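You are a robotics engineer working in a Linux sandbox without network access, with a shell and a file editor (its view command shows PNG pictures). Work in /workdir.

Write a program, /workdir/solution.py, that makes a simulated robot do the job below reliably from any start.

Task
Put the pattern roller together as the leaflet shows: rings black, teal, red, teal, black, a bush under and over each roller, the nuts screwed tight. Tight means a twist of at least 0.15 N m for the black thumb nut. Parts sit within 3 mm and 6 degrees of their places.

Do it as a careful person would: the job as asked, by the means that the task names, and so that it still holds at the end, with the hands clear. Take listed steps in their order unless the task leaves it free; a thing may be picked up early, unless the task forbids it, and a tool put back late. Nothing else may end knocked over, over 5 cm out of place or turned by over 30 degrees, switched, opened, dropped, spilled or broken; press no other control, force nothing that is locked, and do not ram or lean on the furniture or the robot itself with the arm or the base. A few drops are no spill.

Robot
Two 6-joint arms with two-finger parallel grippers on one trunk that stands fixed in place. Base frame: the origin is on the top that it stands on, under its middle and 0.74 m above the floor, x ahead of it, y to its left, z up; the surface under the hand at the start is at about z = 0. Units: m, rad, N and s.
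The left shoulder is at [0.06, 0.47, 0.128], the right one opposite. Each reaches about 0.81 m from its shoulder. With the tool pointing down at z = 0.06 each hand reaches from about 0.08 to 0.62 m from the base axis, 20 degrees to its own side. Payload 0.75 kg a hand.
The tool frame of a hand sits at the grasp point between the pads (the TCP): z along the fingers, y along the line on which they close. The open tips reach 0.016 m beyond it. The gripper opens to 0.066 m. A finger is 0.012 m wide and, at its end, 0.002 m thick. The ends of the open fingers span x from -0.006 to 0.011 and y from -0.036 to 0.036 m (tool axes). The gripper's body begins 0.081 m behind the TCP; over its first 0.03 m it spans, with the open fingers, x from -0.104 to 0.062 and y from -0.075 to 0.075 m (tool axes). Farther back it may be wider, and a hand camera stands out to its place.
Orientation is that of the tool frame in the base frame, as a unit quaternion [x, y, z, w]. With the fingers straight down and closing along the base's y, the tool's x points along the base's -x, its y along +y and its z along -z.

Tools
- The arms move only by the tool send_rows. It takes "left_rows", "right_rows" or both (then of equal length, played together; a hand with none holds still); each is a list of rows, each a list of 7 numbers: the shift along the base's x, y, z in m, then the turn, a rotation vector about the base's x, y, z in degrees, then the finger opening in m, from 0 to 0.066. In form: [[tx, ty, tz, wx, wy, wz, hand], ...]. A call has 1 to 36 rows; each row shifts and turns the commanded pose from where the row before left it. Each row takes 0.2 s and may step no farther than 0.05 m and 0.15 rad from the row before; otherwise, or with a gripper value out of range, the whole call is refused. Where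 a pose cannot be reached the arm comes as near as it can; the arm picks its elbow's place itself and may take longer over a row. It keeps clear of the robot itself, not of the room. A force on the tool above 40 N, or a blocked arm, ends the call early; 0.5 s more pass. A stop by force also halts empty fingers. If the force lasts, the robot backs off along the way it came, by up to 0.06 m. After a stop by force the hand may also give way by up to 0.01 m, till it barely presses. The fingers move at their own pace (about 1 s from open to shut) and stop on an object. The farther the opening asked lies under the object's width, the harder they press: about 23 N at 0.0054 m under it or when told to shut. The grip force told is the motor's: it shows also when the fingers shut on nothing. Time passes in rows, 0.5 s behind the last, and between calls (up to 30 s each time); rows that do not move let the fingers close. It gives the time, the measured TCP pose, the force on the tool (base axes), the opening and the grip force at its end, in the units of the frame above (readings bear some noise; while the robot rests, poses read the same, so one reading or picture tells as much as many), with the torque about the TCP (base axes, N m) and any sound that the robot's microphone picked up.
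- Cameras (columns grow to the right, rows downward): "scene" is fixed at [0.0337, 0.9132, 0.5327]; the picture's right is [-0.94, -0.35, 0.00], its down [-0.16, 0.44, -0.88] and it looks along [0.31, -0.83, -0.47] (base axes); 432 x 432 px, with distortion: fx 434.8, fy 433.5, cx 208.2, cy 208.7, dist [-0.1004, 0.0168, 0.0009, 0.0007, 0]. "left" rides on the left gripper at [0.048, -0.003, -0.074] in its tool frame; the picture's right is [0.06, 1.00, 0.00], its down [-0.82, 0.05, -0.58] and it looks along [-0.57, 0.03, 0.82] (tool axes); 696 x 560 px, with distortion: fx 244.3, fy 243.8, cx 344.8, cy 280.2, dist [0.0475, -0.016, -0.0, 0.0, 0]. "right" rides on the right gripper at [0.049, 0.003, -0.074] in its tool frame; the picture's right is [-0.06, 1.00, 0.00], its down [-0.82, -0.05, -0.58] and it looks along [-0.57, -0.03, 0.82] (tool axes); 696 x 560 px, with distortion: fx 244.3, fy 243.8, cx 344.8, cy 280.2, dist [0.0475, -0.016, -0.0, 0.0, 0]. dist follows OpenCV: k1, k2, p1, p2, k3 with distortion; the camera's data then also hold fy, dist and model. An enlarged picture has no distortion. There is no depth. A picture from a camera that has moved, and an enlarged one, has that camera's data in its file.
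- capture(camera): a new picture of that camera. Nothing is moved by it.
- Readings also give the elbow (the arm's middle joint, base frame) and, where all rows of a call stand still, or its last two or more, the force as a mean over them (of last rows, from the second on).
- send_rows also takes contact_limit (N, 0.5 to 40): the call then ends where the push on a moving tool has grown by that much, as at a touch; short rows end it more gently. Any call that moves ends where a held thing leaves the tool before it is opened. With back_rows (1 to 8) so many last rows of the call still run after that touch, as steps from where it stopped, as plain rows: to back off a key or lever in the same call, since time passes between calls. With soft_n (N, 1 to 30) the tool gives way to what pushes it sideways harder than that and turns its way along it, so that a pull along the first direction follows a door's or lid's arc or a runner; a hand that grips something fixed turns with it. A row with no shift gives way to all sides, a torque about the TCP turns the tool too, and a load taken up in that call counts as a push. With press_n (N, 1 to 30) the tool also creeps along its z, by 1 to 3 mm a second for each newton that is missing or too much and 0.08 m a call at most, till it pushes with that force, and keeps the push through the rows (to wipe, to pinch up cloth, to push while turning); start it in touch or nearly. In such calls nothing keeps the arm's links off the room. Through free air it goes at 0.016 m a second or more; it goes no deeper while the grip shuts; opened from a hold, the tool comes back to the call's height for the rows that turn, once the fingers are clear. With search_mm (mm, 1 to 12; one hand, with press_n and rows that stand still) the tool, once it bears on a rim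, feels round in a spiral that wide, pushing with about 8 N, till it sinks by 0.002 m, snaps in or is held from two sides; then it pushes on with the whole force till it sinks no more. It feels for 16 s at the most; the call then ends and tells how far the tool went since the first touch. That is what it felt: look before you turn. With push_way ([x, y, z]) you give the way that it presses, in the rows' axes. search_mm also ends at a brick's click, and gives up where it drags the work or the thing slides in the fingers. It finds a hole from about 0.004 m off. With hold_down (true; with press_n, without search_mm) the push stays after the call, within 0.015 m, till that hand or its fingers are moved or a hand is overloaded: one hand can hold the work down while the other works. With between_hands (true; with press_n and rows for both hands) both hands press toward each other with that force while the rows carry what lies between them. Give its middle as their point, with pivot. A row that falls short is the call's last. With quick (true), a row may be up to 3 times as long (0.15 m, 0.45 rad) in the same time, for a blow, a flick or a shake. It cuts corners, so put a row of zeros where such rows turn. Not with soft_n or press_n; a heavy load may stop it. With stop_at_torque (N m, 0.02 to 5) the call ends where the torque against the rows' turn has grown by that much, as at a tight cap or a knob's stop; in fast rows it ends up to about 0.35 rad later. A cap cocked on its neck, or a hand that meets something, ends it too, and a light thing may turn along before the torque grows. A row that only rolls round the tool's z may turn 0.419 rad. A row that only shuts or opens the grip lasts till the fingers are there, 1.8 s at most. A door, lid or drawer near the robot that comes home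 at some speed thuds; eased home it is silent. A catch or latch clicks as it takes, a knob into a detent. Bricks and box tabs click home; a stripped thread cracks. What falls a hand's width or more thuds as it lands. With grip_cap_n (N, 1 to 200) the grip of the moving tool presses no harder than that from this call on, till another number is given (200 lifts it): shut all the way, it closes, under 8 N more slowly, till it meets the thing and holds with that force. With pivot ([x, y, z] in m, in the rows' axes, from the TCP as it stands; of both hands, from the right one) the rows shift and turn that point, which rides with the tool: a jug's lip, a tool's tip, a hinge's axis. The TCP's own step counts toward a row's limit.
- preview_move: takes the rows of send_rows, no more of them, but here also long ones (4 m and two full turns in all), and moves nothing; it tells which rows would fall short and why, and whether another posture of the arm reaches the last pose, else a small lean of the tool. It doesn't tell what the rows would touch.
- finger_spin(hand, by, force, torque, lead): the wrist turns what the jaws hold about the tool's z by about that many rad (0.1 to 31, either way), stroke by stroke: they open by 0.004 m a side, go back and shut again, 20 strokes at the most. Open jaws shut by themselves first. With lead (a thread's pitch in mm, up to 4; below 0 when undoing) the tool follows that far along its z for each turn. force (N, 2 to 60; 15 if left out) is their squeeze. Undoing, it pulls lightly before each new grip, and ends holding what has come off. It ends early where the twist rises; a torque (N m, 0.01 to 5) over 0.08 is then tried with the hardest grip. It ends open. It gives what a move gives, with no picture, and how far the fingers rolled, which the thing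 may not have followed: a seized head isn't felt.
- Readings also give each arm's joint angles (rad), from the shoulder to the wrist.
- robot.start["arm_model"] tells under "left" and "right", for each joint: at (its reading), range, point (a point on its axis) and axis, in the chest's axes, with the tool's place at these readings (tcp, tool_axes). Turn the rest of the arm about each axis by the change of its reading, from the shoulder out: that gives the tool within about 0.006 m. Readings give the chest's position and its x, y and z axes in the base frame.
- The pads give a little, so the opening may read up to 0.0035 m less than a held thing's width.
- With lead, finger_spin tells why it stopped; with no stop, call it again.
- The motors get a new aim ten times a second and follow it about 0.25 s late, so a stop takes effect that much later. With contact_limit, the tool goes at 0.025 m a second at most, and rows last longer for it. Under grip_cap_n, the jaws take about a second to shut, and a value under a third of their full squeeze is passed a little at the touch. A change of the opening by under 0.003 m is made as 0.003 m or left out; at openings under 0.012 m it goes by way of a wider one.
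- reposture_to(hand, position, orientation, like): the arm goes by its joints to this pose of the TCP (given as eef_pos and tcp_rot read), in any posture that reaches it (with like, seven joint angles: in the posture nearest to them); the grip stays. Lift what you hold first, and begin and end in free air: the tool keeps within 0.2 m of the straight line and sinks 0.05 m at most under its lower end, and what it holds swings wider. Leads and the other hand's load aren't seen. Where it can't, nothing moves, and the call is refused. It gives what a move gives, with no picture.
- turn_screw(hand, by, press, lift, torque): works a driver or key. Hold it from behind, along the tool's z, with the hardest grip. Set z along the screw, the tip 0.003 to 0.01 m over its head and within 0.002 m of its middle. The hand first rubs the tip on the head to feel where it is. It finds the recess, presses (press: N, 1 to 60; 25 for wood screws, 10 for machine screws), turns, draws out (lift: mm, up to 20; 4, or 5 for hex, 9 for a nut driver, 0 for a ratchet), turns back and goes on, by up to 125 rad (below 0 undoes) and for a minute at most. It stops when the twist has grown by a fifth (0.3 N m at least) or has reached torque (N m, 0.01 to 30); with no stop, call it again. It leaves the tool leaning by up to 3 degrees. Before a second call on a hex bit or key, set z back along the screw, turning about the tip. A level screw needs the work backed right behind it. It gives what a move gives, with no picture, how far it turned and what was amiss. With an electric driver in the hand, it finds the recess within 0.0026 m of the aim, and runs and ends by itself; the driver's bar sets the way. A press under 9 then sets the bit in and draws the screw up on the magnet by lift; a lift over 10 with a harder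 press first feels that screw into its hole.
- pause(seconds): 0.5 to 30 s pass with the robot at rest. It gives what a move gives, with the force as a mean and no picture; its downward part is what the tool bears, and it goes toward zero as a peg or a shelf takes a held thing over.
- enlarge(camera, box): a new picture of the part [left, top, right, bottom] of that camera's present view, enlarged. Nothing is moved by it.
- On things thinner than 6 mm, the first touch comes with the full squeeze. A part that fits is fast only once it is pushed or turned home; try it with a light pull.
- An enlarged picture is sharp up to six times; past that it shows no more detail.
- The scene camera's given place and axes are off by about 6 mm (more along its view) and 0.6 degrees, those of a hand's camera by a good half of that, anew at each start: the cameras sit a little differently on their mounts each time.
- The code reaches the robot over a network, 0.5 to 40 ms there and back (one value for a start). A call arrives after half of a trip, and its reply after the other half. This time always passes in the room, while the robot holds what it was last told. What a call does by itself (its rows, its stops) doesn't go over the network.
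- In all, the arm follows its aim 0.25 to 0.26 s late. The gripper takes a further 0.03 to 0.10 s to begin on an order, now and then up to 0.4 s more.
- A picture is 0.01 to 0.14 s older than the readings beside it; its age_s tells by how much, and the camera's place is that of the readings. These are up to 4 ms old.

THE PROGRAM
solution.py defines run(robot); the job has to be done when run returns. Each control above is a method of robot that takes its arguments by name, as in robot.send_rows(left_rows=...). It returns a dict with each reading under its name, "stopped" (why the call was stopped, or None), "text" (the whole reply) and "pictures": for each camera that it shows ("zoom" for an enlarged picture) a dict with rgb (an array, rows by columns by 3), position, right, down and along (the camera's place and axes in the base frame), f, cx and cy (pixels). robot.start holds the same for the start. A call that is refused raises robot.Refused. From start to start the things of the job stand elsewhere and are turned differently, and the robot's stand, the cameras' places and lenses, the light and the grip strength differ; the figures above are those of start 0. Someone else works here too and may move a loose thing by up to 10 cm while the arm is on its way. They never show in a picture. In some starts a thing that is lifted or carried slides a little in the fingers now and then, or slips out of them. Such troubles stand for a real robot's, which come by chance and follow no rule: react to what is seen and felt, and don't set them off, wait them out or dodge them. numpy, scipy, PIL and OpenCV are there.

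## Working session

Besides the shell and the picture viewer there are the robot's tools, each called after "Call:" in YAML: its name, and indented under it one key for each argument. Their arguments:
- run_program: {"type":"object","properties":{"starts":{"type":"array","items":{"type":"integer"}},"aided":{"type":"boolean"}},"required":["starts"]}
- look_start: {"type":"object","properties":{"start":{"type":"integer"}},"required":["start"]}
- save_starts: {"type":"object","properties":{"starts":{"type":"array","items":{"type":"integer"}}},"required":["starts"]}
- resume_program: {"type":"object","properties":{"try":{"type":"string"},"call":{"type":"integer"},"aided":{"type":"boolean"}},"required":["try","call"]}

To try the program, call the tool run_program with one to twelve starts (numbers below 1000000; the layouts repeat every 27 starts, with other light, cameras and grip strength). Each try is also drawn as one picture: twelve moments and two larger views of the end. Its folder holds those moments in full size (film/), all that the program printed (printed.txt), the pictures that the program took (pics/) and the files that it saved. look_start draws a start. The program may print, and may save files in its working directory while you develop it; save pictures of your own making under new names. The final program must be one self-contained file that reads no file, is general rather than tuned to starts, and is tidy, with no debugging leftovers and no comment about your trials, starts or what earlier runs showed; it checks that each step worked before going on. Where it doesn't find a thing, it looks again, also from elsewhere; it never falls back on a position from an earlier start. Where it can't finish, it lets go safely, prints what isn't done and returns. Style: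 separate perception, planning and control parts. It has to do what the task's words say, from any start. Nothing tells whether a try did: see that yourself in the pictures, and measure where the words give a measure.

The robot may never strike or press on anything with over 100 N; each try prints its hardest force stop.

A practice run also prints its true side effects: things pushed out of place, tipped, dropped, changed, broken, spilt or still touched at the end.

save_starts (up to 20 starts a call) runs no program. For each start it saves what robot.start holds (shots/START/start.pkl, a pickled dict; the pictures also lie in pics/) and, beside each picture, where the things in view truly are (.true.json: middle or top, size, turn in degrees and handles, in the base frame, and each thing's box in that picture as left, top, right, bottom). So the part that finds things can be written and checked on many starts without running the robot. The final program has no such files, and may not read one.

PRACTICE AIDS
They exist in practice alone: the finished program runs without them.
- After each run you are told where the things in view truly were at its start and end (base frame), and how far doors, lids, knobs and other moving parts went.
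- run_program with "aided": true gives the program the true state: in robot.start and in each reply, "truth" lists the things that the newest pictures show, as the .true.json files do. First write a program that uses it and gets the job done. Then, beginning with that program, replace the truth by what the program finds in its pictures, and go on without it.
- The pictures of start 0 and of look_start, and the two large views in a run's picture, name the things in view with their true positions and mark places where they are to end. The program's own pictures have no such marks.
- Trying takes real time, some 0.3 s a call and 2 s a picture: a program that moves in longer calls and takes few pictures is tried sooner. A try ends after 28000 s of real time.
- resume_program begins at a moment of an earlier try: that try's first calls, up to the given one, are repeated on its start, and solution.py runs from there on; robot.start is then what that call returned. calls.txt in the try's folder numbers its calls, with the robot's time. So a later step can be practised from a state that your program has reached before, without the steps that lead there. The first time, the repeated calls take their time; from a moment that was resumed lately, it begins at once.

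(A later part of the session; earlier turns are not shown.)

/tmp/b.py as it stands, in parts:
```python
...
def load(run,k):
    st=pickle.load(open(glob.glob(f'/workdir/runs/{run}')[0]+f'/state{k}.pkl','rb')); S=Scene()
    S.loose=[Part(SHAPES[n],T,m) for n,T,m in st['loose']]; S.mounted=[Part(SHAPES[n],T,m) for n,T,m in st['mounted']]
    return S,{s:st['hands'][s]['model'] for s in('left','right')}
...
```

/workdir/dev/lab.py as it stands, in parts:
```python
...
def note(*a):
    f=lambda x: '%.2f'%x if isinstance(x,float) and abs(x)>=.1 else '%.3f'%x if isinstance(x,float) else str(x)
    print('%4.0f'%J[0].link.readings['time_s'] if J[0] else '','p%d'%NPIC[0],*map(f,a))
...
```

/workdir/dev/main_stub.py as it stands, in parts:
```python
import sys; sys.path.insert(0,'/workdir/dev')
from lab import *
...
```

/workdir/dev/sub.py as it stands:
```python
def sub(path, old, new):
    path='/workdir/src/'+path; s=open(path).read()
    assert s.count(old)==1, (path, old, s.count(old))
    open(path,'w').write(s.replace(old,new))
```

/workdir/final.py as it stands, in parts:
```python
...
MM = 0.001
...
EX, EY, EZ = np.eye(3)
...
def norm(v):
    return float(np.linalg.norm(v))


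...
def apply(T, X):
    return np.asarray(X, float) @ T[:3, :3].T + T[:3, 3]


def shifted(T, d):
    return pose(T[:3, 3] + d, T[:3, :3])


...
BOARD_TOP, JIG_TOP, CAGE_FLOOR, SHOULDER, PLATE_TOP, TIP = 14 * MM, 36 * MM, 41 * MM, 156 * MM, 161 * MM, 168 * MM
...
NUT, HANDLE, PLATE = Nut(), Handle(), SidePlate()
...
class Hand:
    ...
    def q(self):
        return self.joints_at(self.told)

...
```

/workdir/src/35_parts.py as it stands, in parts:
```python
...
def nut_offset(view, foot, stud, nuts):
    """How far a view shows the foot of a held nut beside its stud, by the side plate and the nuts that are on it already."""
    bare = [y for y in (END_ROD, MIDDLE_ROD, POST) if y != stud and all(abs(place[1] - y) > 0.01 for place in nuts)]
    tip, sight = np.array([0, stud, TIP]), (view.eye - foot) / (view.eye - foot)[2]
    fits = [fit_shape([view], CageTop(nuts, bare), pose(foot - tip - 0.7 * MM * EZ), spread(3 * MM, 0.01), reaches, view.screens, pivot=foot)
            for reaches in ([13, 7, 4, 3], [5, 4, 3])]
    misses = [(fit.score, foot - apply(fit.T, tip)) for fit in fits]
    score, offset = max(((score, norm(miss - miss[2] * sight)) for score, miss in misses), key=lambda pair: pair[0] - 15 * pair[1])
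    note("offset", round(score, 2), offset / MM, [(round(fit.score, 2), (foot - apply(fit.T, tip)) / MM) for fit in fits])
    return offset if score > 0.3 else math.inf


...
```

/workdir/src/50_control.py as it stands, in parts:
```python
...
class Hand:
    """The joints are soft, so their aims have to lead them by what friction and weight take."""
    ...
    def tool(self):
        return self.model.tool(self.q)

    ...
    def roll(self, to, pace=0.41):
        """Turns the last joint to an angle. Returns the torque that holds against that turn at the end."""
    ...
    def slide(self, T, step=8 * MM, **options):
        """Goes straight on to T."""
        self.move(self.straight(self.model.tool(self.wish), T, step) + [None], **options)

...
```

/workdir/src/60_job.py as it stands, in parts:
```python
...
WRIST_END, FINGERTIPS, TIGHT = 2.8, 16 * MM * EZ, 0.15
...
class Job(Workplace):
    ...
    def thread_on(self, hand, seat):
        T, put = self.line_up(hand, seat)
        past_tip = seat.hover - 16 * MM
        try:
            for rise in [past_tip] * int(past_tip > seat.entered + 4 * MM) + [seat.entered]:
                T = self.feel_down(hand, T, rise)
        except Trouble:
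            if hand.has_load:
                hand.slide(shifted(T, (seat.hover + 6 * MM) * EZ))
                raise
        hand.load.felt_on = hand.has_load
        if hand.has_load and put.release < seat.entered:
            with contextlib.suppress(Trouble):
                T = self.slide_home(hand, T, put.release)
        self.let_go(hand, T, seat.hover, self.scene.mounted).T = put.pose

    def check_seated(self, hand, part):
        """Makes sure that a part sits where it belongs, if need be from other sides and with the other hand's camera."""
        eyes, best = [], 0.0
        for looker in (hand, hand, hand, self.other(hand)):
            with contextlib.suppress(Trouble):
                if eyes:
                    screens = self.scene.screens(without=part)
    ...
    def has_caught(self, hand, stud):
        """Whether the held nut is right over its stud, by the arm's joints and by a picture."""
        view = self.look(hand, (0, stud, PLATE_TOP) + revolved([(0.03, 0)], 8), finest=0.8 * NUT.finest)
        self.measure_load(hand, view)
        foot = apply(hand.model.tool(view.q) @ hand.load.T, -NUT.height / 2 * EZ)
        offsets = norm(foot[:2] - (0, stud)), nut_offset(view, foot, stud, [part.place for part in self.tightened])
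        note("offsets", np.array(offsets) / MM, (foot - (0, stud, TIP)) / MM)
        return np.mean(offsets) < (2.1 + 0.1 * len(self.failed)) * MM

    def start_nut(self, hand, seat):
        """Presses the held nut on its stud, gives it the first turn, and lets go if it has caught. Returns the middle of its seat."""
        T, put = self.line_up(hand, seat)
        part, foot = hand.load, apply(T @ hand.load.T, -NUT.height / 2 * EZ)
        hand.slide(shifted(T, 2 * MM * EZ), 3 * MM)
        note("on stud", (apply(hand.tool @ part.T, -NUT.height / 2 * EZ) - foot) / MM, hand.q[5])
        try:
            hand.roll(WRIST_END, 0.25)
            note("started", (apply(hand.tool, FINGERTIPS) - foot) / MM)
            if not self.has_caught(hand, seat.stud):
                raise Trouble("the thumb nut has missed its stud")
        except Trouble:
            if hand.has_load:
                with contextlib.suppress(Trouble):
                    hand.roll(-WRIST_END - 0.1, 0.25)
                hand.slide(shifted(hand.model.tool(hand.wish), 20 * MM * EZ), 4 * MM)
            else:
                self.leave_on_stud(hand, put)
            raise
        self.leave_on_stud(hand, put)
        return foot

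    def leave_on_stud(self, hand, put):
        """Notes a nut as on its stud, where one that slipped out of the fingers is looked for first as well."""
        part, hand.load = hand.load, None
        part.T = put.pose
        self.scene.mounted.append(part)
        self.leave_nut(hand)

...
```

```bash
cd /workdir; grep -n -B6 -A10 -E "^thumb nut" runs/043_start6/out.txt | cut -c1-170 | head -70; echo ......; grep -n -B5 -A5 -E "^thumb nut" runs/043_start50/out.txt | cut -c1-150 | head -50
```

```text
281- 763 p123 offset 0.70 1.70 [(0.7, array([ 1.5, -0.5,  1.5])), (0.54, array([1.5, 0.4, 2. ]))]
282- 763 p123 TRIAL {"k": 0, "side": "left", "stud": 0, "hover": [-1.0, 2.0, 182.0, 4], "on": [-1.0, 0.0, 178.0, 1], "after": [-1.0, 1.0, 178.0, 2], "ok": true, "onk": [-
283- 772 p125 held 0.57 99 [-0.2 -0.1  0.3] [-0.8 -1.6  0.1]
284- 772 p125 cage 0.80 37 [-0.3  1.7  0.6] [0.1 0.  0. ]
285- 773 p125 above [-3.  -0.6 18.9]
286- 778 p125 settled 2 0.50 0.12
287:thumb nut, middle rod: the left arm was held up: stopped in row 16 (left hand): the force on the tool passed its limit at 40 N (the readings are from after the stop);
288- 790 p129 stranded (np.float64(0.38), 112, array([ -0.6,   2.9, 171.6]))
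289- 801 p131 examine thumb nut [(0.69, 0), (0.68, 0), (0.65, 70), (0.61, 71), (0.51, 132)] [  89.5 -353.5   27.4]
290- 806 p133 examine thumb nut [(0.75, 1), (0.75, 1), (0.75, 1), (0.57, 85), (0.57, 66)] [  90.2 -353.    25.5]
291- 806 p133 restage right (0, 0.0) True [-120.  -40.   30.] 0.060 [-0.2  0.  -1. ]
292- 810 p134 before 0.78 109 [ 0.4 -0.1  0.7] [0.1 0.2 1.5]
293- 813 p134 settled 1 0.61 0.91
294- 815 p134 at part [0.1 0.2 1.8]
295- 816 p134 grip 22.80 33.20
296- 817 p135 held 0.78 65 [-1.4 -0.1  1.9] [ 0.1 -0.1 -0.1]
297- 823 p137 held 0.79 65 [-0.3 -0.1  0.6] [ 0.6  0.1 -0.1]
--
305- 857 p142 at part [ 1.  -1.2  0.2]
306- 858 p142 grip 22.80 32.80
307- 859 p143 held 0.72 82 [0.2 0.1 0.9] [ 0.   0.3 -0.1]
308- 863 p145 held 0.62 102 [-0.1 -0.1  0.4] [-0.8  0.3  0.2]
309- 863 p145 cage 0.26 55 [ 2.4 -2.2 -0.8] [-0.2 -0.1 -0.1]
310- 865 p145 above [ 8.5  6.5 15.3]
311:thumb nut, middle rod: the left hand is held back
312- 870 p147 held 0.38 98 [ 0.  -0.1 -2.9] [-0.5 -6.3 -0. ]
313- 870 p147 cage 0.34 52 [-0.1  0.9  1.1] [ 0.1  0.  -0. ]
314- 871 p147 above [4.4 4.8 9.2]
315:thumb nut, middle rod: the left hand is held back
316- 886 p149 held 0.40 76 [-0.6 -0.2 -0.1] [-0.8  0.5  0.1]
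317- 890 p149 settled 0 1.55 1.78
318- 893 p149 left [-0.4  0.8 -1.5]
319- 904 p151 stranded (np.float64(0.26), 109, array([  0.5,  -3.2, 171. ]))
320- 914 p153 examine thumb nut [(0.91, 146), (0.9, 146), (0.9, 146), (0.58, 147)] [ 77.8 179.7  27. ]
321- 919 p155 examine thumb nut [(0.89, 146), (0.89, 146), (0.89, 146), (0.89, 146), (0.89, 146)] [ 76.9 180.7  26.2]
322- 919 p155 restage left (90, 0.0) False [160. 260.  30.] 1.28 [1.  0.  0.2]
323- 930 p156 before 0.77 84 [ 1.3  0.4 -1.2] [-0.2  0.3  1. ]
324- 934 p156 settled 2 0.74 -1.07
325- 936 p156 at part [-0.8  1.1  0.3]
--
347-1021 p172 at part [-0.9  1.  -0.1]
348-1022 p172 grip 22.10 33.50
349-1023 p173 held 0.75 79 [ 0.3 -0.   1.5] [-0.1 -0.4  0. ]
350-1030 p175 held 0.52 98 [ 0.1 -0.1 -0.1] [-0.8  1.3  0. ]
351-1030 p175 cage 0.24 57 [ 1.4 -0.9 -0.2] [-0.1 -0.1 -0.1]
352-1032 p175 above [ 1.5  4.1 14.7]
353:thumb nut, middle rod: the left arm was held up: stopped in row 3 (left hand): the force on the tool passed its limit at 40 N (the readings are from after the stop); 
354-1042 p177 held 0.46 99 [ 0.7  0.1 -1. ] [ 0.6 -8.6 -0.1]
355-1042 p177 cage 0.21 35 [0.1 0.8 0.8] [ 0.1 -0.  -0. ]
356-1044 p177 above [ 4.3  8.4 11.8]
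357:thumb nut, middle rod: the left hand is held back
358-1051 p179 held 0.33 80 [0.  0.2 0.4] [ 0.6  5.  -0.1]
359-1054 p179 settled 0 1.24 0.21
360-1058 p179 left [-0.5  0.2 -0.6]
361-1070 p181 stranded (np.float64(0.28), 109, array([  0.2,  -3.5, 171.8]))
362-1074 p183 examine thumb nut [(0.5, 92), (0.48, 91), (0.41, 91), (0.38, 83), (0.33, 8)] [ 240.5 -416.9   11.4]
363-1078 p185 examine thumb nut [(0.63, 90), (0.63, 90), (0.63, 90), (0.63, 90), (0.42, 93)] [ 240.7 -415.5   14.1]
364-1078 p185 restage right (0, 0.0) True [-120.  -40.   30.] 0.54 [-0.8  0.  -0.6]
365-1087 p186 before 0.80 83 [-0.4 -0.2  0.2] [-0.2 -0.2 -0.3]
366-1091 p186 settled 2 0.55 0.38
367-1093 p186 at part [ 0.4 -0.1  0.2]
--
378-1140 p194 at part [-1.1  0.1  0.7]
379-1141 p194 grip 23.10 33.70
380-1142 p195 held 0.72 80 [-0.1  0.   1. ] [-0.5 -0.  -0. ]
381-1146 p197 held 0.57 101 [-0.4  0.1  0.6] [-0.5  0.4 -0.2]
382-1146 p197 cage 0.15 29 [-0.7  0.2  0.1] [0. 0. 0.]
383-1148 p197 above [-1.1  0.9 14.7]
384:thumb nut, middle rod: the left arm was held up: stopped in row 5 (left hand): the force on the tool passed its limit at 40 N (the readings are from after the stop); 
385-1168 p199 held 0.21 93 [-1.8 -0.5 -0.2] [-2.4 -0.2  0.3]
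......
308- 871 p141 above [-1.4  0.1 16. ]
309- 877 p141 settled 3 0.49 -0.006
310- 893 p144 held 0.53 114 [ 1.5 -0.3 -1.8] [ 1.6  3.1 -0.1]
311- 893 p144 offset 0.73 3.07 [(0.73, array([ 2.8, -0.3,  3.1])), (0.62, array([ 1. , -1.3,  0.7]))]
312- 893 p144 TRIAL {"k": 3, "side": "left", "stud": 0, "hover": [0.0, 2.0, 183.0, 1], "on": [0.0, 0.0, 177.0, 0], "after": [0.0, 0.0, 176.0, 0], "ok"
313:thumb nut, middle rod: the thumb nut is held so that it can't go on
314:thumb nut, middle rod: the thumb nut is held so that it can't go on
315- 905 p146 held 0.83 65 [-0.6  0.   1.6] [-2.2 -3.3  0.4]
316- 908 p146 settled 0 0.87 -1.81
317- 911 p146 left [-0.1  2.1 -0.8]
318- 920 p148 examine thumb nut [(0.67, 3), (0.66, 3), (0.6, 72), (0.58, 72), (0.54, 73)] [ 100.3 -418.4   28. ]
319- 925 p150 examine thumb nut [(0.76, 0), (0.76, 0), (0.76, 0), (0.54, 62), (0.52, 77)] [ 101.3 -416.9   27. ]
--
403-1260 p193 held 0.39 99 [ 0.8 -0.4  0.7] [-4.5 13.   1. ]
404-1260 p193 cage 0.79 31 [-0.5  0.9  0.5] [0.1 0.  0. ]
405-1263 p193 above [-1.7 -0.2 15.8]
406-1267 p193 settled 2 0.30 -0.58
407-1284 p196 held 0.30 118 [ 0.7  0.4 -1.2] [ 2.1 -6.1 -0. ]
408:thumb nut, end rod: the thumb nut can't be made out in the fingers
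409-1292 p198 held 0.52 100 [-0.4 -0.2  0.3] [-0.7 -8.5  0.1]
410-1292 p198 cage 0.73 31 [-0.2  0.9  0.8] [0.1 0.  0. ]
411-1294 p198 above [ 0.  -0.5 15. ]
412-1302 p198 settled 4 0.72 -0.058
413-1303 p198 on stud [-0.6  0.3  8.5] -2.62
414-1308 p198 started [ 1.3  1.4 12.9]
415-1308 p199 held 0.37 120 [-1.9  0.6  2.2] [ 3.5 -4.1 -0.2]
416-1308 p199 offset 0.10 2.04 [(0.1, array([-0.2,  1.3,  3.9])), (0.06, array([-0.3, -0.2,  1.1]))]
417:thumb nut, end rod: the thumb nut has missed its stud
418-1319 p201 held 0.50 82 [-1.   0.1  1.7] [ 0.5 -0.9 -0.1]
419-1322 p201 settled 0 0.42 -0.56
420-1326 p201 left [ 0.2  0.6 -0.3]
421-1328 p203 examine thumb nut [(0.73, 0), (0.71, 1), (0.59, 71), (0.59, 69), (0.52, 131)] [102.6 158.9  28.7]
422-1334 p205 examine thumb nut [(0.71, 0), (0.71, 0), (0.7, 0), (0.53, 69), (0.49, 72)] [101.3 160.4  28.2]
--
432-1361 p209 settled 4 0.28 -0.20
433-1363 p209 on stud [-0.   0.3  8.6] -2.54
434-1368 p209 started [ 3.8  2.4 11.7]
435-1368 p210 held 0.54 124 [ 0.2 -0.  -0.5] [ 0.7  0.9 -0.3]
436-1368 p210 offset 0.30 1.02 [(0.3, array([ 0.5, -0.6, -1.6])), (0.1, array([0.3, 0.3, 0.4]))]
437:thumb nut, end rod: the thumb nut has missed its stud
438-1377 p212 held 0.39 100 [ 1.2 -0.3  1.8] [-2.2 13.3  0.6]
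439-1377 p212 cage 0.77 31 [-0.6  0.9  0.6] [0.1 0.  0. ]
440-1380 p212 above [-0.5 -0.7 14.7]
441-1382 p212 settled 0 0.48 2.36
442-1383 p212 on stud [ 1.  -0.5  8.3] -2.60
443-1388 p212 started [ 3.7  4.1 13.6]
444-1388 p213 held 0.34 119 [-1.6  0.1  1.9] [-0.9 -4.9  0.1]
445-1388 p213 offset 0.090 1.43 [(0.09, array([-1. ,  0.8, -1.5])), (0.07, array([-0.2,  0.1, -0.4]))]
446:thumb nut, end rod: the thumb nut has missed its stud
447-1398 p215 held 0.53 84 [ 2.3 -0.2 -2.6] [-0.3 -3.9  0.3]
```

```bash
cd /workdir; cat > /tmp/ed.py <<'E'
import sys; sys.path.insert(0,'/workdir/dev')
from sub import sub
sub('35_parts.py','''    return offset if score > 0.3 else math.inf
''','''    return offset if score > 0.3 else None
''')
sub('60_job.py','''        offsets = norm(foot[:2] - (0, stud)), nut_offset(view, foot, stud, [part.place for part in self.tightened])
        note("offsets", np.array(offsets) / MM, (foot - (0, stud, TIP)) / MM)
        return np.mean(offsets) < (2.1 + 0.1 * len(self.failed)) * MM
''','''        felt, seen = norm(foot[:2] - (0, stud)), nut_offset(view, foot, stud, [part.place for part in self.tightened])
        note("offsets", felt / MM, seen and seen / MM, (foot - (0, stud, TIP)) / MM)
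        return (felt + 0.5 * MM if seen is None else (felt + seen) / 2) < (2.1 + 0.1 * len(self.failed)) * MM
''')
sub('60_job.py','''        hand.slide(shifted(T, 2 * MM * EZ), 3 * MM)
        note("on stud", (apply(hand.tool @ part.T, -NUT.height / 2 * EZ) - foot) / MM, hand.q[5])
        try:
            hand.roll(WRIST_END, 0.25)
''','''        try:
            hand.slide(shifted(T, 2 * MM * EZ), 3 * MM)
            note("on stud", (apply(hand.tool @ part.T, -NUT.height / 2 * EZ) - foot) / MM, hand.q[5])
            hand.roll(WRIST_END, 0.25)
''')
sub('60_job.py','''            if hand.has_load:
                with contextlib.suppress(Trouble):
                    hand.roll(-WRIST_END - 0.1, 0.25)
                hand.slide(shifted(hand.model.tool(hand.wish), 20 * MM * EZ), 4 * MM)
            else:
                self.leave_on_stud(hand, put)
            raise
        self.leave_on_stud(hand, put)
        return foot
''','''            if hand.has_load:
                self.take_nut_off(hand)
            if not hand.has_load:
                self.leave_on_stud(hand, put)
            raise
        self.leave_on_stud(hand, put)
        return foot

    def take_nut_off(self, hand):
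        """Undoes the first turn and lifts the nut."""
        with contextlib.suppress(Trouble):
            hand.roll(-WRIST_END - 0.1, 0.25)
        with contextlib.suppress(Trouble):
            hand.slide(shifted(hand.model.tool(hand.wish), 20 * MM * EZ), 4 * MM)
''')
E
python /tmp/ed.py; grep -n "def start_nut" -A32 src/60_job.py; python dev/build.py; cp dev/main_stub.py solution.py
```

```text
495:    def start_nut(self, hand, seat):
496-        """Presses the held nut on its stud, gives it the first turn, and lets go if it has caught. Returns the middle of its seat."""
497-        T, put = self.line_up(hand, seat)
498-        part, foot = hand.load, apply(T @ hand.load.T, -NUT.height / 2 * EZ)
499-        try:
500-            hand.slide(shifted(T, 2 * MM * EZ), 3 * MM)
501-            note("on stud", (apply(hand.tool @ part.T, -NUT.height / 2 * EZ) - foot) / MM, hand.q[5])
502-            hand.roll(WRIST_END, 0.25)
503-            note("started", (apply(hand.tool, FINGERTIPS) - foot) / MM)
504-            if not self.has_caught(hand, seat.stud):
505-                raise Trouble("the thumb nut has missed its stud")
506-        except Trouble:
507-            if hand.has_load:
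508-                self.take_nut_off(hand)
509-            if not hand.has_load:
510-                self.leave_on_stud(hand, put)
511-            raise
512-        self.leave_on_stud(hand, put)
513-        return foot
514-
515-    def take_nut_off(self, hand):
516-        """Undoes the first turn and lifts the nut."""
517-        with contextlib.suppress(Trouble):
518-            hand.roll(-WRIST_END - 0.1, 0.25)
519-        with contextlib.suppress(Trouble):
520-            hand.slide(shifted(hand.model.tool(hand.wish), 20 * MM * EZ), 4 * MM)
521-
522-    def leave_on_stud(self, hand, put):
523-        """Notes a nut as on its stud, where one that slipped out of the fingers is looked for first as well."""
524-        part, hand.load = hand.load, None
525-        part.T = put.pose
526-        self.scene.mounted.append(part)
527-        self.leave_nut(hand)
lines 2599 longest 146
```

```bash
cd /workdir; cat > /tmp/ed.py <<'E'
import sys; sys.path.insert(0,'/workdir/dev')
from sub import sub
sub('60_job.py','''        part, foot = hand.load, apply(T @ hand.load.T, -NUT.height / 2 * EZ)
        try:
''','''        foot = apply(T @ hand.load.T, -NUT.height / 2 * EZ)
        try:
''')
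sub('60_job.py','''note("on stud", (apply(hand.tool @ part.T,''','''note("on stud", (apply(hand.tool @ hand.load.T,''')
E
python /tmp/ed.py; python dev/build.py
```

```text
lines 2599 longest 146
```

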